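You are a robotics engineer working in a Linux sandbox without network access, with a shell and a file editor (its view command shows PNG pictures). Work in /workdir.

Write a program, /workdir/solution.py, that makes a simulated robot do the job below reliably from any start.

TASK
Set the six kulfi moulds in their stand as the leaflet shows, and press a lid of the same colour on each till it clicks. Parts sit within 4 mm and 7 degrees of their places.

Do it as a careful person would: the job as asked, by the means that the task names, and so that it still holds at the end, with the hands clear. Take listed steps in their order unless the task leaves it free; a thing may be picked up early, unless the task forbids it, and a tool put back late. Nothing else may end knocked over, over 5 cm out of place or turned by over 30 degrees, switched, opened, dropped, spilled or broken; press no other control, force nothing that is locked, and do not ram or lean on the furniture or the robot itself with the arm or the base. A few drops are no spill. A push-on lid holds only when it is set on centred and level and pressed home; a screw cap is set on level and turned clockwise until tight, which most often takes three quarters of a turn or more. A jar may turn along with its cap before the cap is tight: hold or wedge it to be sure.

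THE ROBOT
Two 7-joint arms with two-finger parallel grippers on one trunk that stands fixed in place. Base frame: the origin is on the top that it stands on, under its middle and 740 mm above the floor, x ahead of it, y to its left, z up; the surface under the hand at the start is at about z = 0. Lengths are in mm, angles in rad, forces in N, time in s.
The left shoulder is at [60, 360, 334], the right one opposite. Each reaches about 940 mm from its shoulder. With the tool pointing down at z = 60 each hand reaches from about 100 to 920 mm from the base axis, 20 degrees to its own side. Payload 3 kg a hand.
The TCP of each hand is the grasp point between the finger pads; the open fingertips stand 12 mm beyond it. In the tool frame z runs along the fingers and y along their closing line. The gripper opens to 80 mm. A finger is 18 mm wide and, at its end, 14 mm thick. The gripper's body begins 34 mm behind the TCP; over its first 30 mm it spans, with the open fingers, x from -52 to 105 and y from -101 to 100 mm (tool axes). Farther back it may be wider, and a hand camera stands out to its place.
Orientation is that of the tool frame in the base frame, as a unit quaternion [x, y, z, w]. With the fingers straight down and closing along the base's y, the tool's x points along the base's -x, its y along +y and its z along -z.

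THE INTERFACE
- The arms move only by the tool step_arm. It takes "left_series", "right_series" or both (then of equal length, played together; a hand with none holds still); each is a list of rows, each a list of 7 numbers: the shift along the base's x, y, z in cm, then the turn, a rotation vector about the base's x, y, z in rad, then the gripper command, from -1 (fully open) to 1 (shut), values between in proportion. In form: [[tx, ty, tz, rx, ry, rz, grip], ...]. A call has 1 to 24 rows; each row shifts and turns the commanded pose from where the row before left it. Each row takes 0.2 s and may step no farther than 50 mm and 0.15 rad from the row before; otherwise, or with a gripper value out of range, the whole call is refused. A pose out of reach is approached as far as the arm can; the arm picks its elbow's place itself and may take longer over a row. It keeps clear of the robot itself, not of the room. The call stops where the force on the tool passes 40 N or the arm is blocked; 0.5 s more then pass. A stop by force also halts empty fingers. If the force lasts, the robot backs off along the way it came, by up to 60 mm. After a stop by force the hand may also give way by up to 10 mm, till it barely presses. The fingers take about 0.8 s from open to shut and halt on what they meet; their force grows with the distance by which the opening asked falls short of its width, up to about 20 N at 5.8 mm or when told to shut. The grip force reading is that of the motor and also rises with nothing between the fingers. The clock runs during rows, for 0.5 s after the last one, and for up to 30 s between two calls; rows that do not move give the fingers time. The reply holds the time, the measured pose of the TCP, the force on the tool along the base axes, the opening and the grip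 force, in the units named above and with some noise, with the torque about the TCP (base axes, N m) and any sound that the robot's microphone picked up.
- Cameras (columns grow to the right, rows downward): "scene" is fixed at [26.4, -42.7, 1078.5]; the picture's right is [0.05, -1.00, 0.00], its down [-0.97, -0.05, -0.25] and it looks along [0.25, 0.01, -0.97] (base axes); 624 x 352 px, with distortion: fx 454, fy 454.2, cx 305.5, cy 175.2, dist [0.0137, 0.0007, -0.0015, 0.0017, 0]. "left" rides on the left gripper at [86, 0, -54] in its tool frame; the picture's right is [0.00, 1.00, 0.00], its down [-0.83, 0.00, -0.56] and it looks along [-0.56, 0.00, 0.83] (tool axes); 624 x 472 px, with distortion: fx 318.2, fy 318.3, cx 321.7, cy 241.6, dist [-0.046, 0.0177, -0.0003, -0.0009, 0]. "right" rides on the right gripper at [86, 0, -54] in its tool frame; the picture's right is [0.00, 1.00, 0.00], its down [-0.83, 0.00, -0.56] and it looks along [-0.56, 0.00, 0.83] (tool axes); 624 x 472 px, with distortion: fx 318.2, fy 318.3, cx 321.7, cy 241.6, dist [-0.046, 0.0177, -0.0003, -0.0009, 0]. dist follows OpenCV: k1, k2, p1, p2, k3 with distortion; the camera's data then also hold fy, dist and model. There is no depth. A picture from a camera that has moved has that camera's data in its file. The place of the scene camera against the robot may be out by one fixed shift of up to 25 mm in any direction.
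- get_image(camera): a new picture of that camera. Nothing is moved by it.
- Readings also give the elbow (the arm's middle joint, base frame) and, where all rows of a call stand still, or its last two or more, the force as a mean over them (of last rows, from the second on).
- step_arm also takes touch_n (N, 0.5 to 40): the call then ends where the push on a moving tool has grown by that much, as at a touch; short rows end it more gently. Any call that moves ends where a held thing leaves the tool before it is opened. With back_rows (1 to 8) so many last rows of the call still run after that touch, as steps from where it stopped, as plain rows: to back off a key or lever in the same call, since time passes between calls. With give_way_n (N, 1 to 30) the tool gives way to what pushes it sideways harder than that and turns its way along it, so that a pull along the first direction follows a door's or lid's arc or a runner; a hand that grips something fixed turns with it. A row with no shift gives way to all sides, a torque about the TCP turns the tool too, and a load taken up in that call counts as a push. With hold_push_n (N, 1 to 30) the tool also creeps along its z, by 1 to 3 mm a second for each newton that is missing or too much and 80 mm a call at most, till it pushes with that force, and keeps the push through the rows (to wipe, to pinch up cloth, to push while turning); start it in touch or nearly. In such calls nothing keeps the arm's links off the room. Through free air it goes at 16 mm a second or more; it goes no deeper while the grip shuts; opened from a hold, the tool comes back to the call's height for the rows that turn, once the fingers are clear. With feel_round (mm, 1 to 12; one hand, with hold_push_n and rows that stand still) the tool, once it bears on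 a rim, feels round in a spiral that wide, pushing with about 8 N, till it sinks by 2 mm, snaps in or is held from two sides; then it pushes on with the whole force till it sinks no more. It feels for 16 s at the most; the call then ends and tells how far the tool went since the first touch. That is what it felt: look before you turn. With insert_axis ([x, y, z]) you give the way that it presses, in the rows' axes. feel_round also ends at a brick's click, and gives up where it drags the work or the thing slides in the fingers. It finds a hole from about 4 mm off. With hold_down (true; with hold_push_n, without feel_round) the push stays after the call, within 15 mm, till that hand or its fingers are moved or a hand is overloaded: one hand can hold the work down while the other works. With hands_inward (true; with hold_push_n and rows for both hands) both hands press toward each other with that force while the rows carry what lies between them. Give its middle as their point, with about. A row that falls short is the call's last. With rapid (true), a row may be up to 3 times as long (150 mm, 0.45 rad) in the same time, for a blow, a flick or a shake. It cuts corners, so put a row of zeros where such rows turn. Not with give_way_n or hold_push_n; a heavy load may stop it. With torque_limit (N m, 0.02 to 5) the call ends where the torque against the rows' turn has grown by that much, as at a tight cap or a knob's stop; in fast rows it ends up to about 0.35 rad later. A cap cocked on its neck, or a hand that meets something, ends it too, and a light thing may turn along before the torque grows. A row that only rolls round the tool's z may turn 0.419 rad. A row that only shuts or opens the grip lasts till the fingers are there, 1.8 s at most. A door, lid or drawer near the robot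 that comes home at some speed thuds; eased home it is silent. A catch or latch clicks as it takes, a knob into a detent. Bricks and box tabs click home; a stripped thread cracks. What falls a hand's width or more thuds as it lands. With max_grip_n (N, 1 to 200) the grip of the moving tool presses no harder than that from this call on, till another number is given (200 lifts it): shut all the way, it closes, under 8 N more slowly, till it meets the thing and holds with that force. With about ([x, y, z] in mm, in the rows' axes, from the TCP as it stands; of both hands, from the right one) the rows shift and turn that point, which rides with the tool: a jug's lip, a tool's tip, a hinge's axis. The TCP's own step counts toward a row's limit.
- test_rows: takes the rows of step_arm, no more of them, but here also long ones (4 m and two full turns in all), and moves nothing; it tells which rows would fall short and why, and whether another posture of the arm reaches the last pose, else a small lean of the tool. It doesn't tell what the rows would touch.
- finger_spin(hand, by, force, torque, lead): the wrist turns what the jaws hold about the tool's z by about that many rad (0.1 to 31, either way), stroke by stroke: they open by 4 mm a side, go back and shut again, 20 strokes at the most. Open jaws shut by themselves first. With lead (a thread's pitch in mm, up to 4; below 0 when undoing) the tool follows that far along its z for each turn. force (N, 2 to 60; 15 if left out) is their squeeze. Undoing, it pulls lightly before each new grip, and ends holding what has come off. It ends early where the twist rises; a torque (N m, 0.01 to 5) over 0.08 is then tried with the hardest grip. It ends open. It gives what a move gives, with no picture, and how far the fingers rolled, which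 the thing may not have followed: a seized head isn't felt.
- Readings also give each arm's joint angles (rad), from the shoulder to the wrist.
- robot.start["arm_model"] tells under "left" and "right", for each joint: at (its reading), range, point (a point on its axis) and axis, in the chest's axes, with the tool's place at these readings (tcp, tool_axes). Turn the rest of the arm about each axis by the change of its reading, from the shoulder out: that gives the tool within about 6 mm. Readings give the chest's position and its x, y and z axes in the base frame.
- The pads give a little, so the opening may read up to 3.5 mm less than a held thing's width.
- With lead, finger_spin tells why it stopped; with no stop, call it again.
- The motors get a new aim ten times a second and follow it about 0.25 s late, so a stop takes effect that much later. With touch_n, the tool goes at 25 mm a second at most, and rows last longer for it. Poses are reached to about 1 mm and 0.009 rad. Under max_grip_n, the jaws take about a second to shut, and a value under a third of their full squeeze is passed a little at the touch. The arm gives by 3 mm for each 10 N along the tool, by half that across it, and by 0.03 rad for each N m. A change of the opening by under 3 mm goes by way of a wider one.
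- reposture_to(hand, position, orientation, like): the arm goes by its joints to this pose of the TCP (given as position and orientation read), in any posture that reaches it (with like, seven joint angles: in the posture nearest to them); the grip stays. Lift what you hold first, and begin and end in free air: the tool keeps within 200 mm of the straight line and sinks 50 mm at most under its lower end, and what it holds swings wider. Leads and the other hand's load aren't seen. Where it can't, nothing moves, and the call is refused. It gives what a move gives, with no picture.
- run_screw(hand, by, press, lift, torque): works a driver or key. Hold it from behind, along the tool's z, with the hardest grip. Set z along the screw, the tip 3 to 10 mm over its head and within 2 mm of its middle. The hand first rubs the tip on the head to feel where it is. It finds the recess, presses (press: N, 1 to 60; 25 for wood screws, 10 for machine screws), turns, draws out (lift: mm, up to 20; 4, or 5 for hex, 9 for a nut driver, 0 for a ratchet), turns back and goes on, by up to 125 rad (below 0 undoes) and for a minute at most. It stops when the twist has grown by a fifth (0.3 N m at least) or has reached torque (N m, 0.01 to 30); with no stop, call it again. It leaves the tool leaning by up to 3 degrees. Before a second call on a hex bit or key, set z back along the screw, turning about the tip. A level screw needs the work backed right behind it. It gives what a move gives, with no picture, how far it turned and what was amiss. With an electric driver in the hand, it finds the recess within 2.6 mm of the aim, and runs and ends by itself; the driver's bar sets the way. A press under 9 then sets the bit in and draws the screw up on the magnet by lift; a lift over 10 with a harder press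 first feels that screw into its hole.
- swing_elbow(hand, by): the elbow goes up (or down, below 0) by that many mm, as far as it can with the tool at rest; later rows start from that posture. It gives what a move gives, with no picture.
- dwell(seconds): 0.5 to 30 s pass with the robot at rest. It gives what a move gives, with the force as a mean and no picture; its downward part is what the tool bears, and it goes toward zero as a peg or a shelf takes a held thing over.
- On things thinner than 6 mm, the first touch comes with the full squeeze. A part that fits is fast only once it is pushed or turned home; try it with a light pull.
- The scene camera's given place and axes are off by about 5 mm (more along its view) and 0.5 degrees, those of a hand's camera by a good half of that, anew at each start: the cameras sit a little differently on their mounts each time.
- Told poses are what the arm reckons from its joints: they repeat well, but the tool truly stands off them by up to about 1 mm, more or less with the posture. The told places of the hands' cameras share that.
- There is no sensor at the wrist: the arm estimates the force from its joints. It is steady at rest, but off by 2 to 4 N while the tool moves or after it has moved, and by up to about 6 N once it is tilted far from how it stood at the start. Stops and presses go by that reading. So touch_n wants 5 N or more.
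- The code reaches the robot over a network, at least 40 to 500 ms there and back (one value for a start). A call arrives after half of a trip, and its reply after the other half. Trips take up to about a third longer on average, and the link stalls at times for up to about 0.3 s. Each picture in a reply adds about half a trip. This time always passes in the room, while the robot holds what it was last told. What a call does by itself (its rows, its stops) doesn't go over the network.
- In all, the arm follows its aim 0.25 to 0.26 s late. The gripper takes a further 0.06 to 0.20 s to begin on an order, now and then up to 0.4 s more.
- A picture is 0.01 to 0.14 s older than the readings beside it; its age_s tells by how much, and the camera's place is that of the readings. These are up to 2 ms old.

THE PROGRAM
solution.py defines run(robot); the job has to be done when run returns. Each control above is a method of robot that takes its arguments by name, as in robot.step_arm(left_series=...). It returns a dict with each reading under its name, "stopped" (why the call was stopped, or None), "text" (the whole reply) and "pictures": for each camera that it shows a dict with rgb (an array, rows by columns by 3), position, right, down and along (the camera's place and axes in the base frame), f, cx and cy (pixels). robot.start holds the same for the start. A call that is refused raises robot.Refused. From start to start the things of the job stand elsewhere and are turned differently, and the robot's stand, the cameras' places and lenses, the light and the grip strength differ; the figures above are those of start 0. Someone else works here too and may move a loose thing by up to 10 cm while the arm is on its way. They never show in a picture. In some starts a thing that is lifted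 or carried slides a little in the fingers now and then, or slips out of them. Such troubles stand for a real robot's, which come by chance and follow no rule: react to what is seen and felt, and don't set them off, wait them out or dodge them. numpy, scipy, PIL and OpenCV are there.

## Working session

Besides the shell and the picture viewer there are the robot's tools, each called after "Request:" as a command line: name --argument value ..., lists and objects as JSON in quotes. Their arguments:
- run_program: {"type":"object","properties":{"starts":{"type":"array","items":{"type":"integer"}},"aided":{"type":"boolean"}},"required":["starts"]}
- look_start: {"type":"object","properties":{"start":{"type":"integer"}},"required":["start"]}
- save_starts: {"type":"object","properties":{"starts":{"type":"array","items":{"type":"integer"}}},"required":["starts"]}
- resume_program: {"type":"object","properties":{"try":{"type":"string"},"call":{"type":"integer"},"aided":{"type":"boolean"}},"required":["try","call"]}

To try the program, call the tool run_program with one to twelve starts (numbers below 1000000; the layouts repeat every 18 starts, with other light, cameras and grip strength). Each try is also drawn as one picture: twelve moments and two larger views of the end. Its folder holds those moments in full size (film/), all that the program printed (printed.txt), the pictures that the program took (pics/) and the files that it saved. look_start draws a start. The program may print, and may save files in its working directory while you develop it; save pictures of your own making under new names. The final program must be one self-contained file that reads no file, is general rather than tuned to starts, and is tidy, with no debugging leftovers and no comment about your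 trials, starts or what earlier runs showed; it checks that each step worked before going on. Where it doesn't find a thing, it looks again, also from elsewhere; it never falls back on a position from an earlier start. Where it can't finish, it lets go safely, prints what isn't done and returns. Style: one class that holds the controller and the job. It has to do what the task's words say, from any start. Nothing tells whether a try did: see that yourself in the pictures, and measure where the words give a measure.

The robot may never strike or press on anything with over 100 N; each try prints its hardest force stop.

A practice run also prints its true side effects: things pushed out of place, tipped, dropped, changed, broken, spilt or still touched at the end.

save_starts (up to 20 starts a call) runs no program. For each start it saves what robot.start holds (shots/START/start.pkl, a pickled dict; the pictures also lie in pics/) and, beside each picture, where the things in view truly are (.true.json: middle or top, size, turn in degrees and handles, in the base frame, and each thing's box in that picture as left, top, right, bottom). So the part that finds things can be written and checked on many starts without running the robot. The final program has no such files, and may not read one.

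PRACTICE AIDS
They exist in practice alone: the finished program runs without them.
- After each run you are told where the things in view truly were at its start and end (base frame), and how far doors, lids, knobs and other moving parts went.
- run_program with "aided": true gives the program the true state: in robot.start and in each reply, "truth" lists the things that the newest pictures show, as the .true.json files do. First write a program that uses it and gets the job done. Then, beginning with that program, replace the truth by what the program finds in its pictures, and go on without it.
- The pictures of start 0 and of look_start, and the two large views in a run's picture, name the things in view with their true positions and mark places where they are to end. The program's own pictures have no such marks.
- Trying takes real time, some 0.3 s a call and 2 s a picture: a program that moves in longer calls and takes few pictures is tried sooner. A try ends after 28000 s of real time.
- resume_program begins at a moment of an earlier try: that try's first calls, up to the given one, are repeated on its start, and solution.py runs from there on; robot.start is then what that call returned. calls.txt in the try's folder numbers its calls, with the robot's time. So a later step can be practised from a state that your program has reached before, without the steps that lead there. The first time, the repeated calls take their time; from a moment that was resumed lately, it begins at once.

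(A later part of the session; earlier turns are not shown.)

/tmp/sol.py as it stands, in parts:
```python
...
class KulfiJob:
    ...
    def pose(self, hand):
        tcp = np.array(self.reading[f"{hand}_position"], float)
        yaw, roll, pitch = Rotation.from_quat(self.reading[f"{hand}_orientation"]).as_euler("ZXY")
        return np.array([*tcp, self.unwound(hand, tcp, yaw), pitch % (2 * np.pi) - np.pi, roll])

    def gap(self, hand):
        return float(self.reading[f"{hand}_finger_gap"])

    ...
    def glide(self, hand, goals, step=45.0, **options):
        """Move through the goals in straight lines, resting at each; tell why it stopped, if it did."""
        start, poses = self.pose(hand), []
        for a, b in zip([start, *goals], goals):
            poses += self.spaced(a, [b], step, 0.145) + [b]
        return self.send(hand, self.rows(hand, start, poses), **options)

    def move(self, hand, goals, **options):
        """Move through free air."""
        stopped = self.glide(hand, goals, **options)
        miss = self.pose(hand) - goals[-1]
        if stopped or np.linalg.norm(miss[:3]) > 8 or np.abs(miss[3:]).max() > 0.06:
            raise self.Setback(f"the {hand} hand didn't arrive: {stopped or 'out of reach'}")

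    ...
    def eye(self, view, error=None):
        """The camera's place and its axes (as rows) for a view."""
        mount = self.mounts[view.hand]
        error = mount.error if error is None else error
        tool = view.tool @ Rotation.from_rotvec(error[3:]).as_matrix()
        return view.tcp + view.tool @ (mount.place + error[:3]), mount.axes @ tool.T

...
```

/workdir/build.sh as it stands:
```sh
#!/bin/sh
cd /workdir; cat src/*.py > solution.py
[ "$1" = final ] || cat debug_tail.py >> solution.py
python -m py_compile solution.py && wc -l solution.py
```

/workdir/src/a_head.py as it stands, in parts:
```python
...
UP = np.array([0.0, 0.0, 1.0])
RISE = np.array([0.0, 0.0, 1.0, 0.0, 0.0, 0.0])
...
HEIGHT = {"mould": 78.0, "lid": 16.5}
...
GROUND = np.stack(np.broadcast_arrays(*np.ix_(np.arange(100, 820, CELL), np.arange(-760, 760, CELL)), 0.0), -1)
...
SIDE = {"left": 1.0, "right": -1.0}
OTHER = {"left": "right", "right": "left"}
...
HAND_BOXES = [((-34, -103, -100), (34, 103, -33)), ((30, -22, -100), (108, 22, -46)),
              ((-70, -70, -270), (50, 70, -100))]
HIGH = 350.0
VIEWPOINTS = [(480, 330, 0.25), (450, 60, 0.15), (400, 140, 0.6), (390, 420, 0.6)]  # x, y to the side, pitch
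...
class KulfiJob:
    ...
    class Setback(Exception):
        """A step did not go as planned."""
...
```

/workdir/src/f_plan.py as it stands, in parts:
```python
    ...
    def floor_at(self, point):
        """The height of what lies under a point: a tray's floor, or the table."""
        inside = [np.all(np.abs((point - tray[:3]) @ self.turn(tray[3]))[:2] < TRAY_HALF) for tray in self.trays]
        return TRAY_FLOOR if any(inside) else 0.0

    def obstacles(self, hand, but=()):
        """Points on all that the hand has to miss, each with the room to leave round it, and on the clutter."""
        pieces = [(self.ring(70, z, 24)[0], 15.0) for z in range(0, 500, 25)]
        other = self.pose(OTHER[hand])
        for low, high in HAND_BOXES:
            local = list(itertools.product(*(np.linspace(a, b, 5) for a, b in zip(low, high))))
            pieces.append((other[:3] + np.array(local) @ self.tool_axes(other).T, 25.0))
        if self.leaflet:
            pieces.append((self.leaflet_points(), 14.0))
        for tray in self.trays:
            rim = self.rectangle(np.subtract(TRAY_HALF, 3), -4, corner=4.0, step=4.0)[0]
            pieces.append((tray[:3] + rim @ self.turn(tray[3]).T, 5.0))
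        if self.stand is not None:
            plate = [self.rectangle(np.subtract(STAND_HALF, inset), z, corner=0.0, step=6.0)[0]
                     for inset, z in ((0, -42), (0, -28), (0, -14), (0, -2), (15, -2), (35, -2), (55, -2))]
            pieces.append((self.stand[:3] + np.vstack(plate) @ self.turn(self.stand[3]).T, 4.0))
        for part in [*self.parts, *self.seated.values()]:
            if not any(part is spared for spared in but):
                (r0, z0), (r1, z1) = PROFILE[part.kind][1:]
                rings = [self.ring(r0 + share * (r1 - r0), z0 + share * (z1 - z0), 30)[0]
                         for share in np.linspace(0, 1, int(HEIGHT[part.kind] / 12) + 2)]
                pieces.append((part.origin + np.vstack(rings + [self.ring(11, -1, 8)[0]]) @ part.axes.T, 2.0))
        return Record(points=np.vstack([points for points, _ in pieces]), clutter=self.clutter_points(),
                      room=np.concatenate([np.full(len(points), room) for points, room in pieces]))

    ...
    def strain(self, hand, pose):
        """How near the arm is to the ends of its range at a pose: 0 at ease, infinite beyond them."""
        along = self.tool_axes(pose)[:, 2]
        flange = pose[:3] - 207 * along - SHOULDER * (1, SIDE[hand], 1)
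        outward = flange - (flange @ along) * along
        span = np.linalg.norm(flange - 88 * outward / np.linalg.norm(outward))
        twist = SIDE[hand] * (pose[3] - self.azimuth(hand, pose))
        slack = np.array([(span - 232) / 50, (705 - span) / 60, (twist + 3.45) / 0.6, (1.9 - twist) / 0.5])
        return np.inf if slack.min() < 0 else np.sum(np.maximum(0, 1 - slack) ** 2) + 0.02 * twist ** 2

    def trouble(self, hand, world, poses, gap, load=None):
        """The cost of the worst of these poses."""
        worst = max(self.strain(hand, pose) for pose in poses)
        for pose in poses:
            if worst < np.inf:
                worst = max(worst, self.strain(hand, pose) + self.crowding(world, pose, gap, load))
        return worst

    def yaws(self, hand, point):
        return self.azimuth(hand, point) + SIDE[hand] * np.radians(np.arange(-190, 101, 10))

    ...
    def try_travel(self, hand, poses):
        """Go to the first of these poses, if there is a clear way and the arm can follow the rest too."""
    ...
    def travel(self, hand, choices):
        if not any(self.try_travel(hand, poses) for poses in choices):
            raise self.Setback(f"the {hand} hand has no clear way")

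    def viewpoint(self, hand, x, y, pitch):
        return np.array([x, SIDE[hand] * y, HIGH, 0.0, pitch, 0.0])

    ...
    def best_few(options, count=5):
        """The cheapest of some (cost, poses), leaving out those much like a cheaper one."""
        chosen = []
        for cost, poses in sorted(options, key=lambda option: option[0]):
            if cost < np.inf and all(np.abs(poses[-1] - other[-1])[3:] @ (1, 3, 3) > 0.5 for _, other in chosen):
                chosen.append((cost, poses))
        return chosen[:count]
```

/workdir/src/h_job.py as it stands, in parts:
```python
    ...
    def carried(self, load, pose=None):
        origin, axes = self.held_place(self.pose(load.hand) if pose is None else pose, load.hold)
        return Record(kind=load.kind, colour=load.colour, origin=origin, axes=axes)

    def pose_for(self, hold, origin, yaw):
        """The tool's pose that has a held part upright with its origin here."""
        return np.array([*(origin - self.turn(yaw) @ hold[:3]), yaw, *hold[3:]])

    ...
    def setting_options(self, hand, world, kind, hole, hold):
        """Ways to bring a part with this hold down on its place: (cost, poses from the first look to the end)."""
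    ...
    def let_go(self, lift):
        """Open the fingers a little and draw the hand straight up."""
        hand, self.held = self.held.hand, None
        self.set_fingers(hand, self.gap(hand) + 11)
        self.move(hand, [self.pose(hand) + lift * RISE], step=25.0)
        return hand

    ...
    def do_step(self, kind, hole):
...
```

```bash
cd /workdir && cat src/h_job.py; cat debug_tail.py; cat off.py
```

```text
    # ------------------------------------------------------------------ a part in the fingers

    def held_place(self, pose, hold):
        """A held part's origin and axes.

        The hold is its origin's offset from the TCP in its own axes, then the tool's pitch and roll
        at which it is upright.
        """
        axes = self.tool_axes(pose) @ self.tool_axes((0, 0, 0, 0, *hold[3:])).T
        return pose[:3] + axes @ hold[:3], axes

    def carried(self, load, pose=None):
        origin, axes = self.held_place(self.pose(load.hand) if pose is None else pose, load.hold)
        return Record(kind=load.kind, colour=load.colour, origin=origin, axes=axes)

    def pose_for(self, hold, origin, yaw):
        """The tool's pose that has a held part upright with its origin here."""
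        return np.array([*(origin - self.turn(yaw) @ hold[:3]), yaw, *hold[3:]])

    def holds(self):
        return self.held is not None and abs(self.gap(self.held.hand) - 2 * RADIUS[self.held.kind] + 4) < 9

    def measure_hold(self, view):
        """See how the part sits in the fingers."""
        load = self.held
        if not self.holds():
            raise self.Setback(f"the {load.colour} {load.kind} has left the fingers")
        pose = self.pose(view.hand)
        tool = Rotation.from_matrix(view.tool).as_euler("ZXY")
        pose[3:] = tool[0], tool[2] - np.pi, tool[1]
        fits = [self.fit_part(view, load.kind, lambda hold: self.held_place(pose, hold), load.hold, span)
                for span in ((1.5, 0.7, 1.5, 0.02, 0.01), (6, 1, 6, 0.12, 0.02))]
        best = fits[0] if fits[0].score > fits[1].score - 0.05 else fits[1]
        if best.score < 0.4:
            raise self.Setback(f"the {load.colour} {load.kind} sits oddly in the fingers")
        load.hold = best.values

    def at_height(self, view, part, z):
        """Slide a fitted part along the line of sight to the height at which it has to be."""
        ray = part.origin - self.eye(view)[0]
        part.origin = part.origin + ray * (z - part.origin[2]) / ray[2]
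        return part

    # ------------------------------------------------------------------ fetching

    def setting_options(self, hand, world, kind, hole, hold):
        """Ways to bring a part with this hold down on its place: (cost, poses from the first look to the end)."""
        target, options = self.hole_centre(hole, SEATED[kind]), []
        for yaw in self.yaws(hand, target):
            seated = self.pose_for(hold, target, yaw)
            poses = [seated + 92 * RISE, seated]
            if kind == "lid":  # first a little beyond, where the camera sees the rim past the lid
                beyond = (30 + 30 * hold[3]) * np.array([np.cos(yaw), np.sin(yaw), 0, 0, 0, 0])
                poses = [seated + 35 * RISE + beyond, seated + 65 * RISE, seated]
            options.append((self.trouble(hand, world, poses, 2 * RADIUS[kind] + 10), poses))
        return options

    def grasp_options(self, part, hole):
        """Ways to take a part such that it can be set on its place too, the best first: (hand, poses)."""
        found = []
        for hand in SIDE:
            world = self.obstacles(hand, but=[part, self.seated.get((hole, "mould"))])
            options = []
            for pitch in (0.0, 0.2, -0.2, 0.4, 0.6):
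                tip = 12 * np.cos(pitch) + 9 * abs(np.sin(pitch))
                depth = min(GRIP_DEPTH[part.kind], HEIGHT[part.kind] - tip - 2.0)
                hold = np.array([0.0, 0.0, depth, pitch, 0.0])
                setting = min(cost for cost, _ in self.setting_options(hand, world, part.kind, hole, hold))
                for yaw in self.yaws(hand, part.origin) if setting < np.inf else []:
                    grasp = self.pose_for(hold, part.origin, yaw)
                    hover = np.r_[grasp[:2], max(HOVER[part.kind], grasp[2] + 70), grasp[3:]]
                    cost = self.trouble(hand, world, [grasp, (grasp + hover) / 2, hover], OPENING[part.kind])
                    cost += 0.5 * setting + 0.8 * abs(pitch) + max(0, -SIDE[hand] * part.origin[1]) / 120
                    options.append((cost, [hover, grasp]))
            found += [(cost, hand, poses) for cost, poses in self.best_few(options)]
        return [(hand, poses) for _, hand, poses in sorted(found, key=lambda option: option[0])]

    def approach(self, part, hole):
        """Bring a hand over a part; tell which, and its poses there and at the grasp."""
        for hand, poses in self.grasp_options(part, hole):
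            self.grip[hand] = 1 - OPENING[part.kind] / 40
            if self.try_travel(hand, poses):
                return hand, poses
        raise self.Setback(f"no hand can get at the {part.colour} {part.kind}")

    def sight(self, hand, part, span):
        """Look at a loose part from near by; tell how far it is from where it was thought to be."""
        view = self.look(hand)
        seen = self.fit_part(view, part.kind, self.upright_place, part.origin, span)
        if seen.score < 0.42 or seen.colour != part.colour:
            raise self.Setback(f"the {part.colour} {part.kind} isn't where it was")
        z = self.floor_at(seen.origin) + HEIGHT[part.kind]
        if abs(seen.origin[2] - z) < 3.0:
            self.at_height(view, seen, z)
        shift, part.origin = seen.origin - part.origin, seen.origin
        return np.r_[shift, 0.0, 0.0, 0.0]

    def fetch(self, kind, hole):
        """Take up a part of the colour that belongs in this hole."""
        colour = self.leaflet.colours[hole]
        parts = [part for part in self.parts if (part.kind, part.colour) == (kind, colour)]
        if not parts:
            raise self.Setback(f"no loose {colour} {kind} is to be seen")
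        part = min(parts, key=lambda part: np.linalg.norm(part.origin - self.stand[:3]))
        hand, (hover, grasp) = self.approach(part, hole)
        grasp = grasp + self.sight(hand, part, (8, 8, 4))
        self.move(hand, [grasp + 28 * RISE])
        self.move(hand, [grasp], touch_n=9)
        if np.linalg.norm(self.sight(hand, part, (3, 3, 1))[:2]) > 3.5:
            raise self.Setback(f"the {colour} {kind} has shifted")
        self.set_fingers(hand, 0.0)
        pose = self.pose(hand)
        offset = self.turn(pose[3]).T @ (part.origin - pose[:3]) * (1, 0, 1)
        self.parts = [other for other in self.parts if other is not part]
        self.held = Record(kind=kind, colour=colour, hand=hand, hold=np.r_[offset, pose[4:]])
        if not self.holds():
            raise self.Setback(f"the fingers missed the {colour} {kind}")
        self.move(hand, [np.r_[pose[:2], hover[2], pose[3:]]], step=25.0)

    # ------------------------------------------------------------------ setting

    def sight_stand(self, view):
        """Bring the stand's pose up to date from a near view."""
        view = self.without(view, [*self.seated.values(), *([self.carried(self.held)] if self.held else [])])
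        fit = self.fit(view, self.stand_edges, self.level_place, self.stand, (6, 6, 0.3, 0.04))
        if fit.support < 0.5:
            raise self.Setback("the stand isn't where it was")
        self.note_stand(fit.values)

    def sight_rim(self, view, hole, span):
        """Bring the pose of the mould in a hole up to date from a near view."""
        mould = self.seated[hole, "mould"]
        others = [part for part in self.seated.values() if part is not mould and np.linalg.norm(
            part.origin - self.eye(view)[0]) < np.linalg.norm(mould.origin - self.eye(view)[0])]
        view = self.without(view, [self.carried(self.held), *others])
        seen = self.fit_part(view, "mould", self.upright_place, np.r_[mould.origin[:2], SEATED["mould"]],
                             (span, span, 0.05), STAND_TOP + 4 - SEATED["mould"])
        if seen.score < 0.4 or seen.colour != mould.colour:
            raise self.Setback(f"the {mould.colour} mould isn't seen in its hole")
        mould.origin = seen.origin

    def carry_to(self, hole):
        """Bring the held part over its place, and look at both."""
        load = self.held
        world = self.obstacles(load.hand, but=[self.seated.get((hole, "mould"))])
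        options = self.best_few(self.setting_options(load.hand, world, load.kind, hole, load.hold))
        self.travel(load.hand, [poses for _, poses in options])
        view = self.look(load.hand)
        self.measure_hold(view)
        return view

    def let_go(self, lift):
        """Open the fingers a little and draw the hand straight up."""
        hand, self.held = self.held.hand, None
        self.set_fingers(hand, self.gap(hand) + 11)
        self.move(hand, [self.pose(hand) + lift * RISE], step=25.0)
        return hand

    def seat_mould(self, hole):
        """Lower the held mould into its hole till it stands on the floor of the stand."""
        self.sight_stand(self.carry_to(hole))
        hand, hold = self.held.hand, self.held.hold
        seated = self.pose_for(hold, self.hole_centre(hole, SEATED["mould"]), self.pose(hand)[3])
        self.move(hand, [seated + 85 * RISE])
        self.settle(hand, seated + 47 * RISE, 0.8)
        self.glide(hand, [seated - 3 * RISE], step=5.0, touch_n=7)
        if self.pose(hand)[2] > seated[2] + 4:
            raise self.Setback("the mould met something on its way into the hole")
        self.inspect(self.let_go(80.0), "mould", hole)

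    def press_lid(self, hole):
        """Centre the held lid on its mould and press it on till it clicks."""
        self.sight_rim(self.carry_to(hole), hole, 4.0)
        hand = self.held.hand
        home = np.r_[self.seated[hole, "mould"].origin[:2], SEATED["lid"]]
        self.move(hand, [self.pose_for(self.held.hold, home + 16 * UP, self.pose(hand)[3])], step=15.0)
        self.measure_hold(self.look(hand))
        seated = self.pose_for(self.held.hold, home, self.pose(hand)[3])
        self.settle(hand, seated + 14 * RISE, 0.35)
        self.heard.clear()
        self.glide(hand, [np.r_[self.pose(hand)[:2], seated[2] - 3.5, self.pose(hand)[3:]]], step=2.0, touch_n=14)
        if not any("snap" in sound or "click" in sound for sound in self.heard):
            raise self.Setback("the lid didn't click")
        self.inspect(self.let_go(65.0), "lid", hole)

    def inspect(self, hand, kind, hole):
        """Make sure by sight that a part sits in its place."""
        view = self.look(hand)
        centre = self.hole_centre(hole, SEATED[kind])
        seen = self.fit_part(view, kind, self.upright_place, centre, (3, 3, 3), STAND_TOP + 4 - SEATED["mould"])
        if (seen.score < 0.4 or seen.colour != self.leaflet.colours[hole] or abs(seen.origin[2] - centre[2]) > 4
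                or np.linalg.norm((self.at_height(view, seen, centre[2]).origin - centre)[:2]) > 4):
            raise self.Setback(f"the {kind} doesn't sit in its place")
        self.seated[hole, kind] = seen

    # ------------------------------------------------------------------ the job

    def recover(self):
        """Draw the hands up, and look over the table again."""
        if self.held and not self.holds():
            self.held = None
        for hand in SIDE:
            pose = self.pose(hand)
            if not (self.held and self.held.hand == hand):
                self.set_fingers(hand, min(80.0, max(self.gap(hand) + 10, 60.0)))
            if pose[2] < 170:
                self.move(hand, [np.r_[pose[:2], 175.0, pose[3:]]], step=25.0)
        self.survey()

    def do_step(self, kind, hole):
        for attempt in range(4):
            try:
                if attempt or not self.parts:
                    self.recover()
                if not self.held:
                    self.fetch(kind, hole)
                (self.seat_mould if kind == "mould" else self.press_lid)(hole)
                return True
            except self.Setback as setback:
                print(f"{kind} {hole + 1}: {setback}")
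        return False

    def run(self):
        for hand in SIDE:
            pose = self.pose(hand)
            self.move(hand, [np.r_[pose[:2], max(pose[2], HIGH + 10), pose[3:]]])
        steps = [(kind, hole) for kind in PROFILE for hole in range(len(HOLES))]
        left = list(itertools.dropwhile(lambda step: self.do_step(*step), steps))
        for hand in SIDE:
            self.park(hand)
        print("Not done:", left) if left else print("Done.")


def run(robot):
    KulfiJob(robot).run()


import pickle, time, traceback, functools
np.set_printoptions(precision=2, suppress=True, linewidth=200)
class Dbg(KulfiJob):
    n = 0
    def log(self, *a):
        with open('log.txt', 'a') as f: print(f"[{self.reading['time_s']:6.1f}]", *a, file=f)
    def send(self, hand, rows, **o):
        r = super().send(hand, rows, **o)
        self.log('send', hand, len(rows), o, self.pose(hand), 'F', self.reading[hand+'_force'], 'gap', self.gap(hand), self.reading.get('heard') or '', r or '')
        return r
    def in_reach(self, hand, goals):
        r = super().in_reach(hand, goals)
        if not r: self.log('not in reach', hand, np.array(goals).tolist())
        return r
    def look(self, hand):
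        r = self.robot.get_image(camera=hand); p = r['pictures'][hand]
        self.n += 1; self.truth = r.get('truth')
        state = {k: getattr(self, k) for k in ('stand', 'trays', 'held', 'mounts', 'parts', 'seated', 'leaflet', 'clutter', 'grip')}
        pickle.dump(dict(hand=hand, pic=p, reading={k: v for k, v in self.reading.items() if k != 'pictures'}, truth=self.truth, state=state), open(f'view{self.n:03d}.pkl', 'wb'))
        self.log('look', self.n, hand)
        if self.truth:
            c = self.pose(hand)[:3]
            for t in self.truth:
                if 'mould' in t['name'] and np.hypot(*(c[:2] - t['centre'][:2])) < 40: self.log('    truth', t['name'], t['centre'], t['foot_top_z'], 'tilt', t['tilt'])
        return self.make_view(hand, p, self.pose(hand)[:3], self.gap(hand))
    def fit_part(self, view, kind, *a, **k):
        r = super().fit_part(view, kind, *a, **k)
        who = traceback.extract_stack()[-2].name
        if who == '<listcomp>': who = traceback.extract_stack()[-3].name
        if not who.startswith('find_'): self.log('   ', who, kind, r.colour, r.values, r.origin if len(r.values) > 3 else '', 'sup %.2f score %.2f seen %.2f' % (r.support, r.score, r.seen))
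        return r
    def note_stand(self, v):
        super().note_stand(v); self.log('    stand', self.stand)
    def survey(self):
        t = time.time()
        try: super().survey()
        finally: self.log('survey', round(time.time() - t), [(p.kind, p.colour, p.origin.round().tolist()) for p in self.parts], self.trays, [m.error * [1, 1, 1, 1e3, 1e3, 1e3] for m in self.mounts.values()])
    def do_step(self, *a):
        self.log('==== step', a); return super().do_step(*a)

class Timed:
    def __init__(s, r): s.r = r; s.t = {}; s.start = r.start; s.Refused = r.Refused
    def __getattr__(s, k):
        def f(**a):
            t = time.time()
            try: return getattr(s.r, k)(**a)
            finally: s.t[k] = round(s.t.get(k, 0) + time.time() - t, 2)
        return f

def run(robot):
    t = time.time(); robot = Timed(robot); j = Dbg(robot)
    try: j.run()
    finally: print('real', round(time.time() - t), robot.t, 'cpu', round(time.process_time()), 'views', j.n)
import pickle,glob,types,numpy as np,cv2,time
from scipy.spatial.transform import Rotation
np.set_printoptions(precision=2,suppress=True,linewidth=200)
src=''.join(open(f).read() for f in sorted(glob.glob('/workdir/src/*.py')))
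M=types.ModuleType('sol'); exec(compile(src,'sol','exec'),M.__dict__); open('/tmp/sol.py','w').write(src)
def job(start):
    s=pickle.load(open(f'/workdir/shots/{start}/start.pkl','rb')) if isinstance(start,int) else start
    r=types.SimpleNamespace(start=s)
    if '__init__' in M.KulfiJob.__dict__: return M.KulfiJob(r)
    j=M.KulfiJob(); j.robot=r
    j.pose=lambda h:(np.array(s[h+'_position']),Rotation.from_quat(s[h+'_orientation']).as_matrix())
    j.mounts={h:j.set_up_camera(h) for h in M.HANDS}
    return j
def survey(i):
    j=job(i); D=pickle.load(open(glob.glob(f'/workdir/runs/*_start{i}/survey.pkl')[0],'rb'))
    V={k:j.make_view(d['hand'],d['pic'],d['pose'][0],80) for k,d in D.items()}
    T={}
    for d in D.values():
        for t in d['truth']: T[(t['name'],round(t['centre'][0]/8),round(t['centre'][1]/8))]=t
    return j,V,list(T.values()),D
def draw(j,view,fits,k=2,crop=None):
    im=cv2.resize((np.clip(view.rgb,0,1)*255).astype(np.uint8),None,fx=k,fy=k,interpolation=cv2.INTER_CUBIC)
    for f in fits:
        if not hasattr(f,'local'): continue
        o,a=f.place
        for p,w in zip(j.project(view,o+f.local@a.T),f.weight):
            cv2.circle(im,tuple(np.round((p+.5)*k-.5).astype(int)),1,(0,255,255) if w>.3 else (255,0,0),-1)
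    if crop is not None:
        c=((crop[0]+.5)*k).astype(int); r=crop[1]*k; im=np.pad(im,((r,r),(r,r),(0,0))); im=im[c[1]:c[1]+2*r,c[0]:c[0]+2*r]
    return im[...,::-1]
def calib(j,V,st):
    out={}
    for h in M.HANDS:
        g=list(st)
        for it in range(3):
            fits=[(V[k],j.fit(V[k],j.stand_edges,j.level_place,g,(6,6,4,.03) if it==0 else (2,2,1,.01))) for k in V if k.startswith(h[0].upper()+'c')]
            p,res=j.adjust_mount(h,fits); g=[*p[:2],46,p[2]]
        out[h]=(p,res,fits)
    return out
def load(run,n,j=None):
    d=pickle.load(open(f'/workdir/runs/{run}/view{n:03d}.pkl','rb'))
    if j is None:
        j=job(0)
        for k,v in d['state'].items(): setattr(j,k,v)
    j.reading=d['reading']; h=d['hand']
    v=j.make_view(h,d['pic'],j.pose(h)[:3],j.gap(h)); v.truth=d['truth']
    return j,v
```

```bash
cd /workdir; ls runs; cat runs/008_start1/log.txt | cut -c1-260 | sed -n 1,140p
```

```text
002_start3
003_start0
004_start0
005_start0
005_start1
005_start2
005_start3
005_start4
005_start5
005_start6
005_start7
005_start8
006_start0
007_start0
008_start1
008_start2
008_start3
009_start16
[   1.1] send left 2 {} [570.  356.7 360.    0.    0.    0. ] F [-5.2, -1.6, -1.6] gap 80.0  
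[   2.4] send right 2 {} [ 620.9 -151.4  360.6    0.     0.     0. ] F [-0.7, -0.7, -1.7] gap 80.0  
[   2.4] ==== step ('mould', 0)
[   3.4] send left 1 {} [570.1 356.6 359.8   0.    0.    0. ] F [-3.1, 1.1, -2.7] gap 80.0  
[   4.4] send right 1 {} [ 620.9 -151.4  360.2    0.     0.     0. ] F [-0.4, -0.2, -2.0] gap 80.0  
[   7.3] send right 9 {} [ 389.3 -420.7  349.7   -0.     0.6    0. ] F [-0.8, -1.2, 0.2] gap 80.0  
[   9.7] send left 6 {} [390.  420.5 350.8  -0.    0.6  -0. ] F [-2.1, 0.0, -0.1] gap 80.0  
[  11.3] send left 4 {} [479.8  329.2  349.5   -0.     0.25  -0.  ] F [-3.4, 1.2, 0.8] gap 80.0  
[  11.3] look 1 left
[  14.4] send left 8 {} [450.2   59.6  350.5    0.     0.14   0.  ] F [-2.2, 1.6, -2.1] gap 80.0  
[  14.4] look 2 left
[  16.9] send left 5 {} [399.6 140.1 350.    0.    0.6  -0. ] F [-3.0, 1.8, -1.1] gap 80.0  
[  16.9] look 3 left
[  20.0] send left 8 {} [389.7  420.2  349.6    0.     0.6    0.01] F [-4.1, 1.0, 0.7] gap 80.0  
[  20.0] look 4 left
[  22.1] send right 4 {} [ 479.5  -329.9   350.      0.01    0.25   -0.  ] F [-1.5, -1.6, 0.3] gap 80.0  
[  22.1] look 5 right
[  25.1] send right 8 {} [451.1  -59.7  350.3    0.     0.15   0.  ] F [0.6, -1.5, 0.1] gap 80.0  
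[  25.1] look 6 right
[  27.4] send right 5 {} [ 399.3  -139.6   350.5    -0.      0.59    0.  ] F [-3.0, -1.1, 1.9] gap 80.0  
[  27.4] look 7 right
[  30.4] send right 8 {} [ 390.1 -421.2  348.8   -0.     0.6   -0. ] F [-0.7, 1.1, 0.5] gap 80.0  
[  30.4] look 8 right
[  30.4]     stand [389.03  14.35  46.    -1.58]
[  37.9] send left 11 {} [388.3   14.7  189.9    0.69   0.     0.  ] F [-3.6, 1.3, -2.0] gap 80.0  
[  37.9] look 9 left
[  42.0] send left 12 {} [390.3   14.8  189.5   -0.81  -0.    -0.  ] F [-0.3, 0.0, 0.1] gap 80.0  
[  42.0] look 10 left
[  46.1] send left 12 {} [389.3   15.4  189.8   -2.31  -0.     0.  ] F [-3.4, 1.7, -1.1] gap 80.0  
[  46.1] look 11 left
[  46.1]     stand [388.38  16.12  46.    -1.59]
[  46.1]     stand [388.38  16.12  46.    -1.59]
[  46.1]     stand [388.38  16.13  46.    -1.59]
[  52.8] send left 22 {} [388.7 421.2 349.3  -0.    0.6  -0. ] F [0.2, -0.5, -0.7] gap 80.0  
[  56.5] send right 12 {} [387.8   16.   190.4   -0.65  -0.     0.  ] F [-0.4, -0.6, -1.2] gap 80.0  
[  56.5] look 12 right
[  60.5] send right 12 {} [389.8   15.8  190.4    0.85   0.01   0.  ] F [0.7, 0.0, -0.4] gap 80.0  
[  60.5] look 13 right
[  64.6] send right 12 {} [388.3   16.2  190.1    2.36   0.    -0.  ] F [0.8, -0.2, -1.7] gap 80.0  
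[  64.6] look 14 right
[  64.6]     stand [388.39  15.98  46.    -1.58]
[  64.6]     stand [388.39  15.97  46.    -1.58]
[  64.6]     stand [388.39  15.97  46.    -1.58]
[  64.6] survey 96 [('mould', 'green', [405.0, 220.0, 81.0]), ('mould', 'green', [370.0, 324.0, 80.0]), ('lid', 'green', [224.0, -312.0, 18.0]), ('lid', 'green', [382.0, -252.0, 19.0]), ('mould', 'yellow', [216.0, 383.0, 79.0]), ('lid', 'pink', [573.0, -278.0,
[  74.5] send right 9 {} [210.8   98.1  165.6    1.25  -0.    -0.  ] F [-0.6, -1.6, -2.1] gap 63.9  
[  74.5] look 15 right
[  74.5]     truth pink kulfi mould [211.0, 99.0, 39.0] [0.0, 78.0] tilt 0
[  74.5]     sight mould pink [210.93  99.01  79.32]  sup 0.84 score 0.73 seen 1.00
[  76.4] send right 3 {} [211.5   99.9   93.8    1.25  -0.     0.  ] F [-0.6, 0.2, -1.0] gap 63.9  
[  78.5] send right 2 {'touch_n': 9} [211.8   99.9   66.     1.25  -0.     0.  ] F [-0.6, -0.6, -0.9] gap 63.9  
[  78.5] look 16 right
[  78.5]     truth pink kulfi mould [211.0, 99.0, 39.0] [0.0, 78.0] tilt 0
[  78.5]     sight mould pink [211.37  99.05  78.93]  sup 0.64 score 0.64 seen 0.94
[  81.2] send right 1 {} [211.8   99.8   66.1    1.25  -0.     0.  ] F [-0.1, -0.5, -1.1] gap 43.7  
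[  83.0] send right 5 {} [211.4   99.5  164.6    1.25  -0.     0.  ] F [-0.9, -1.2, -1.6] gap 43.7  
[  85.6] send right 7 {} [422.9  -57.3  165.6    0.52   0.     0.  ] F [-0.3, -1.1, -1.6] gap 43.7  
[  85.6] look 17 right
[  85.6]     truth pink kulfi mould [421.0, -57.0, 139.0] [99.0, 178.0] tilt 0
[  85.6]     measure_hold mould pink [ 0.28  0.3  12.29  0.   -0.  ] [423.04 -56.95 177.89] sup 0.66 score 0.66 seen 0.61
[  85.6]     measure_hold mould pink [ 0.25  0.32 12.31  0.   -0.  ] [423.   -56.95 177.91] sup 0.66 score 0.66 seen 0.61
[  85.6]     stand [388.61  16.15  46.    -1.58]
[  87.4] send right 2 {} [423.1  -56.2  157.4    0.53  -0.    -0.  ] F [-0.7, -0.2, -1.8] gap 43.7  
[  89.0] send right 4 {} [424.1  -56.2  120.1    0.52   0.01  -0.  ] F [0.9, -0.2, -2.2] gap 43.7  
[  92.3] send right 12 {'touch_n': 7} [424.7  -56.5   73.1    0.52   0.    -0.  ] F [-0.6, -0.9, 0.7] gap 43.7  stopped in row 12 (right hand): the force on the tool changed by as much as was asked; the commanded pose now lies on the row's line, as far along a
[  94.0] send right 1 {} [424.7  -56.5   73.1    0.52   0.    -0.  ] F [-0.8, -0.6, -0.2] gap 54.7  
[  95.8] send right 5 {} [424.3  -56.4  153.     0.52   0.    -0.  ] F [-0.7, -0.9, -0.9] gap 54.7  
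[  95.8] look 18 right
[  95.8]     truth pink kulfi mould [423.0, -57.0, 46.0] [7.0, 85.0] tilt 0
[  95.8]     inspect mould pink [422.01 -57.86  87.35]  sup 0.82 score 0.82 seen 1.00
[  95.8] ==== step ('mould', 1)
[ 100.1] send right 8 {} [405.1  219.8  164.     1.03  -0.2    0.  ] F [-1.0, -0.7, -1.3] gap 63.7  
[ 100.1] look 19 right
[ 100.1]     truth green kulfi mould [405.0, 219.0, 43.0] [4.0, 82.0] tilt 0
[ 100.1]     sight mould green [404.33 218.63  82.97]  sup 0.77 score 0.77 seen 1.00
[ 102.1] send right 3 {} [405.   219.6   99.1    1.03  -0.2    0.  ] F [-0.9, -0.1, -1.9] gap 63.7  
[ 104.2] send right 2 {'touch_n': 9} [405.1  219.1   70.3    1.03  -0.2    0.  ] F [0.2, -2.3, -0.3] gap 63.7  
[ 104.2] look 20 right
[ 104.2]     truth green kulfi mould [405.0, 219.0, 43.0] [4.0, 82.0] tilt 0
[ 104.2]     sight mould green [404.6  218.33  83.03]  sup 0.60 score 0.59 seen 1.00
[ 105.8] send left 1 {} [388.8  420.8  349.2   -0.     0.6   -0.01] F [-2.8, 0.2, -0.1] gap 80.0  
[ 107.0] send right 1 {} [405.   219.2   70.3    1.03  -0.19  -0.  ] F [-0.1, -0.7, -1.8] gap 73.8  
[ 109.0] send right 6 {} [405.2  219.1  174.1    1.03  -0.2    0.  ] F [-0.9, -0.8, -2.7] gap 73.8  
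[ 113.5] send right 16 {} [ 389.8  -420.    350.1    -0.      0.59   -0.  ] F [-2.4, 0.3, 2.0] gap 73.8  
[ 115.1] send left 4 {} [449.8  399.7  350.4    0.     0.25   0.  ] F [-3.6, 1.3, 0.1] gap 80.0  
[ 115.1] look 21 left
[ 118.0] send left 8 {} [419.7  130.5  349.5    0.     0.15   0.  ] F [-2.8, -0.6, -1.6] gap 80.0  
[ 118.0] look 22 left
[ 120.3] send left 5 {} [370.7  210.1  350.6   -0.     0.59  -0.01] F [-2.9, 1.2, -0.4] gap 80.0  
[ 120.3] look 23 left
[ 120.3]     truth green kulfi mould [405.0, 219.0, 43.0] [4.0, 82.0] tilt 0
[ 123.0] send left 7 {} [358.8 450.6 349.5   0.    0.6   0. ] F [-2.4, 0.7, 1.1] gap 80.0  
[ 123.0] look 24 left
[ 125.1] send left 2 {} [390.5 419.6 349.3  -0.    0.6   0. ] F [-3.1, 0.4, 0.4] gap 80.0  
[ 126.7] send right 4 {} [ 449.9  -400.2   350.5    -0.      0.25    0.  ] F [-1.0, -0.7, -0.2] gap 73.8  
[ 126.7] look 25 right
[ 129.6] send right 8 {} [ 419.2  -129.8   349.2     0.      0.15   -0.  ] F [-0.6, -1.6, -1.1] gap 73.8  
[ 129.6] look 26 right
[ 131.9] send right 5 {} [ 370.6  -210.    350.5     0.      0.6     0.01] F [-1.6, 0.3, 1.9] gap 73.8  
[ 131.9] look 27 right
[ 134.7] send right 7 {} [ 360.  -450.3  349.4   -0.     0.6   -0. ] F [-1.3, -0.5, 0.6] gap 73.8  
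[ 134.7] look 28 right
[ 136.8] send right 2 {} [ 389.8 -419.5  349.7    0.     0.6   -0. ] F [-1.9, -0.1, 2.0] gap 73.8  
[ 136.8]     stand [388.64  16.23  46.    -1.58]
[ 136.8] survey 43 [('mould', 'green', [370.0, 324.0, 80.0]), ('mould', 'green', [406.0, 220.0, 80.0]), ('mould', 'yellow', [215.0, 383.0, 79.0]), ('lid', 'green', [225.0, -311.0, 19.0]), ('lid', 'green', [383.0, -254.0, 18.0]), ('lid', 'yellow', [222.0, -184.
[ 147.7] send left 8 {} [405.7  220.4  164.8   -0.39  -0.01   0.  ] F [-1.6, -1.0, 1.2] gap 63.9  
[ 147.7] look 29 left
[ 147.7]     truth green kulfi mould [405.0, 219.0, 43.0] [4.0, 82.0] tilt 0
[ 147.7]     sight mould green [404.39 219.49  82.81]  sup 0.79 score 0.79 seen 1.00
[ 149.6] send left 3 {} [404.7  219.1   98.1   -0.38   0.    -0.  ] F [-3.6, -0.2, 1.0] gap 63.9  
[ 151.8] send left 2 {'touch_n': 9} [404.6  219.2   70.5   -0.38  -0.01   0.  ] F [-3.1, -1.3, 0.5] gap 63.9  
[ 151.8] look 30 left
[ 151.8]     truth green kulfi mould [405.0, 219.0, 43.0] [4.0, 82.0] tilt 0
[ 151.8]     sight mould green [405.12 219.14  82.73]  sup 0.73 score 0.73 seen 1.00
[ 154.0] send left 1 {} [405.   219.3   70.5   -0.38  -0.01   0.01] F [-3.1, 0.6, -0.4] gap 43.5  
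[ 155.8] send left 5 {} [404.6  219.4  165.2   -0.38  -0.01   0.  ] F [-2.7, -1.4, -3.3] gap 43.5  
[ 158.8] send left 9 {} [423.1   14.8  164.1    0.63  -0.01   0.  ] F [-2.4, -1.2, -1.0] gap 43.5  
[ 158.8] look 31 left
[ 158.8]     truth green kulfi mould [423.0, 15.0, 137.0] [98.0, 176.0] tilt 0
[ 158.8]     measure_hold mould green [ 0.71  0.2  11.46 -0.    0.  ] [423.52  15.34 175.56] sup 0.85 score 0.85 seen 0.69
[ 158.8]     measure_hold mould green [ 0.48  0.23 11.66 -0.    0.  ] [423.3   15.23 175.76] sup 0.88 score 0.88 seen 0.69
[ 158.8]     stand [388.49  16.23  46.    -1.58]
[ 160.7] send left 2 {} [423.7   15.   159.2    0.64   0.     0.01] F [-3.4, 0.5, -0.5] gap 43.5  
[ 162.3] send left 4 {} [424.6   14.9  120.     0.63  -0.     0.  ] F [-1.1, -0.7, -0.4] gap 43.5  
[ 165.5] send left 11 {'touch_n': 7} [424.    14.6   73.2    0.63  -0.01   0.  ] F [-4.0, -0.1, 0.2] gap 43.5  stopped in row 11 (left hand): the force on the tool changed by as much as was asked; the commanded pose now lies on the row's line, as far along as 
[ 166.7] send left 1 {} [424.    14.6   73.2    0.63  -0.     0.  ] F [-4.0, -1.0, 0.8] gap 54.5  
[ 168.5] send left 5 {} [423.8   15.1  153.1    0.63  -0.     0.  ] F [-1.0, 0.3, -2.5] gap 54.5  
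[ 168.5] look 32 left
[ 168.5]     truth green kulfi mould [424.0, 15.0, 46.0] [7.0, 85.0] tilt 0
[ 168.5]     inspect mould green [422.96  14.25  86.4 ]  sup 0.85 score 0.85 seen 1.00
[ 168.5] ==== step ('mould', 2)
[ 173.7] send left 13 {} [499.4  288.2  164.8   -0.86  -0.21   0.  ] F [-3.0, -1.2, 0.3] gap 64.4  
[ 173.7] look 33 left
[ 173.7]     truth yellow kulfi mould [501.0, 288.0, 39.0] [0.0, 78.0] tilt 0
[ 173.7]     sight mould yellow [499.43 289.57  79.86]  sup 0.80 score 0.80 seen 1.00
[ 175.7] send left 3 {} [500.6  288.4   93.8   -0.85  -0.2   -0.01] F [-2.4, -0.2, 0.6] gap 64.4  
[ 177.8] send left 2 {'touch_n': 9} [500.3  288.6   66.4   -0.86  -0.2    0.  ] F [-3.3, -1.7, -0.4] gap 64.4  
[ 177.8] look 34 left
[ 177.8]     truth yellow kulfi mould [501.0, 288.0, 39.0] [0.0, 78.0] tilt 0
[ 177.8]     sight mould yellow [499.85 289.18  78.74]  sup 0.68 score 0.68 seen 1.00
[ 180.2] send left 1 {} [500.3  288.7   66.5   -0.86  -0.2    0.  ] F [-3.4, -1.5, -0.8] gap 43.5  
```

```bash
cd /workdir && python - <<'E'
import re
def sub(f,a,b):
    s=open(f).read(); assert s.count(a)==1,(f,a,s.count(a)); open(f,'w').write(s.replace(a,b))
sub('src/a_head.py','''              ((-70, -70, -270), (50, 70, -100))]''','''              ((-52, -60, -100), (-30, 60, -42)), ((-70, -70, -270), (50, 70, -100))]''')
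sub('src/f_plan.py','''        other = self.pose(OTHER[hand])
''','''        other = self.viewpoint(OTHER[hand], *VIEWPOINTS[-1])
''')
sub('src/f_plan.py','(span - 232) / 50','(span - 203) / 60')
sub('src/h_job.py','''        ray = part.origin - self.eye(view)[0]
        part.origin = part.origin + ray * (z - part.origin[2]) / ray[2]
        return part''','''        ray = part.origin - self.eye(view)[0]
        if ray[2] < -0.6 * np.linalg.norm(ray):
            part.origin = part.origin + ray * (z - part.origin[2]) / ray[2]
        return part''')
sub('src/h_job.py','"""Slide a fitted part along the line of sight to the height at which it has to be."""','"""Slide a fitted part along a steep line of sight to the height at which it has to be."""')
sub('src/h_job.py','(0.0, 0.2, -0.2, 0.4, 0.6)','(0.0, 0.2, -0.2, 0.35, 0.5, 0.65, 0.8)')
sub('src/h_job.py','''                for yaw in self.yaws(hand, part.origin) if setting < np.inf else []:''','''                for yaw in self.yaws(hand, part.origin):''')
sub('src/h_job.py','''cost += 0.5 * setting + 0.8''','''cost += min(0.5 * setting, 2.5) + 0.8''')
sub('src/h_job.py','''        options = self.best_few(self.setting_options(load.hand, world, load.kind, hole, load.hold))
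        self.travel(load.hand, [poses for _, poses in options])
''','''        options = self.best_few(self.setting_options(load.hand, world, load.kind, hole, load.hold))
        if not any(self.try_travel(load.hand, poses) for _, poses in options):
            self.put_down()
            raise self.Setback(f"the {load.colour} {load.kind} has to be taken another way")
''')
sub('src/h_job.py','''    def seat_mould(self, hole):''','''    def free_spots(self, hand, world):
        """The roomiest patches of the table within easy reach, well apart from each other."""
        spots = GROUND[(np.abs(GROUND[..., 0] - 430) < 150) & (np.abs(SIDE[hand] * GROUND[..., 1] - 200) < 300)]
        low = np.vstack([world.points[world.points[:, 2] < 150], world.clutter])
        room = cKDTree(low[:, :2]).query(spots[:, :2])[0]
        chosen = []
        for k in np.argsort(-room):
            if room[k] > 45 and len(chosen) < 6 and all(np.linalg.norm(spots[k] - spot) > 80 for spot in chosen):
                chosen.append(spots[k])
        return [spot + self.floor_at(spot) * UP for spot in chosen]

    def put_down(self):
        """Stand the held part on a free patch of the table."""
        load = self.held
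        hand, world, options = load.hand, self.obstacles(load.hand), []
        for spot in self.free_spots(hand, world):
            for yaw in self.yaws(hand, spot):
                down = self.pose_for(load.hold, spot + (HEIGHT[load.kind] + 2) * UP, yaw)
                poses = [down + 100 * RISE, down + 50 * RISE, down]
                options.append((self.trouble(hand, world, poses, self.gap(hand) + 14, load), poses))
        for _, poses in self.best_few(options, 8):
            if self.try_travel(hand, poses):
                self.move(hand, [poses[-1] + 15 * RISE])
                self.glide(hand, [poses[-1] - 10 * RISE], step=4.0, touch_n=6)
                self.parts.append(self.carried(load))
                self.let_go(100.0)
                return
        raise self.Setback(f"there is no room to put the {load.colour} {load.kind} down")

    def seat_mould(self, hole):''')
sub('src/a_head.py','from scipy.spatial.transform','from scipy.spatial import cKDTree\nfrom scipy.spatial.transform')
sub('src/h_job.py','range(4):\n            try','range(6):\n            try')
sub('src/h_job.py','''        left = list(itertools.dropwhile(lambda step: self.do_step(*step), steps))''','''        left = list(itertools.dropwhile(lambda step: self.do_step(*step), steps))''')
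E
./build.sh; cat nr.py; sed -n 1,60p runs/008_start3/printed.txt; ls runs/008_start3; nproc; free -g
```

```text
1126 solution.py
import sys,re,numpy as np
np.set_printoptions(precision=2,suppress=True,linewidth=220)
prev=''
for l in open(sys.argv[1]):
    if 'not in reach' in l:
        h=l.split('not in reach ')[1].split()[0]; a=np.array(eval(l[l.index('[['):l.index(']]')+2]))
        print(l[:8],h,len(a),a[-1].round(2)[:5],l[l.index(']]')+2:].strip()[:200])
    elif '====' in l: print(l.strip())
    elif 'touch_n\': 9' in l: print('  PICK',l[14:90])
mould 5: no hand can get at the green mould
lid 4: no hand can get at the yellow lid
lid 5: no hand can get at the green lid
lid 5: no hand can get at the green lid
lid 5: no hand can get at the green lid
lid 5: no hand can get at the green lid
Not done: [('lid', 4), ('lid', 5)]
real 920 {'step_arm': 532.83, 'test_rows': 131.88, 'get_image': 168.1} cpu 90 views 98
calls.txt
film
film.png
log.txt
pics
printed.txt
solution.py
view001.pkl
view002.pkl
view003.pkl
view004.pkl
view005.pkl
view006.pkl
view007.pkl
view008.pkl
view009.pkl
view010.pkl
view011.pkl
view012.pkl
view013.pkl
view014.pkl
view015.pkl
view016.pkl
view017.pkl
view018.pkl
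view019.pkl
view020.pkl
view021.pkl
view022.pkl
view023.pkl
view024.pkl
view025.pkl
view026.pkl
view027.pkl
view028.pkl
view029.pkl
view030.pkl
view031.pkl
view032.pkl
view033.pkl
view034.pkl
view035.pkl
view036.pkl
view037.pkl
view038.pkl
view039.pkl
view040.pkl
view041.pkl
view042.pkl
view043.pkl
view044.pkl
view045.pkl
view046.pkl
view047.pkl
view048.pkl
view049.pkl
view050.pkl
view051.pkl
view052.pkl
view053.pkl
view054.pkl
view055.pkl
view056.pkl
view057.pkl
view058.pkl
view059.pkl
view060.pkl
view061.pkl
view062.pkl
view063.pkl
view064.pkl
view065.pkl
view066.pkl
view067.pkl
view068.pkl
view069.pkl
view070.pkl
view071.pkl
view072.pkl
view073.pkl
view074.pkl
view075.pkl
view076.pkl
view077.pkl
view078.pkl
view079.pkl
view080.pkl
view081.pkl
view082.pkl
view083.pkl
view084.pkl
view085.pkl
view086.pkl
view087.pkl
view088.pkl
view089.pkl
view090.pkl
view091.pkl
view092.pkl
view093.pkl
view094.pkl
view095.pkl
view096.pkl
view097.pkl
view098.pkl
2
               total        used        free      shared  buff/cache   available
Mem:               3           0           3           0           0           3
Swap:              0           0           0
```

```bash
cd /workdir && df -h . | tail -1; du -sh runs
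```

```text
/dev/vda        252G  2.2G   79G   3% /
800M	runs
```

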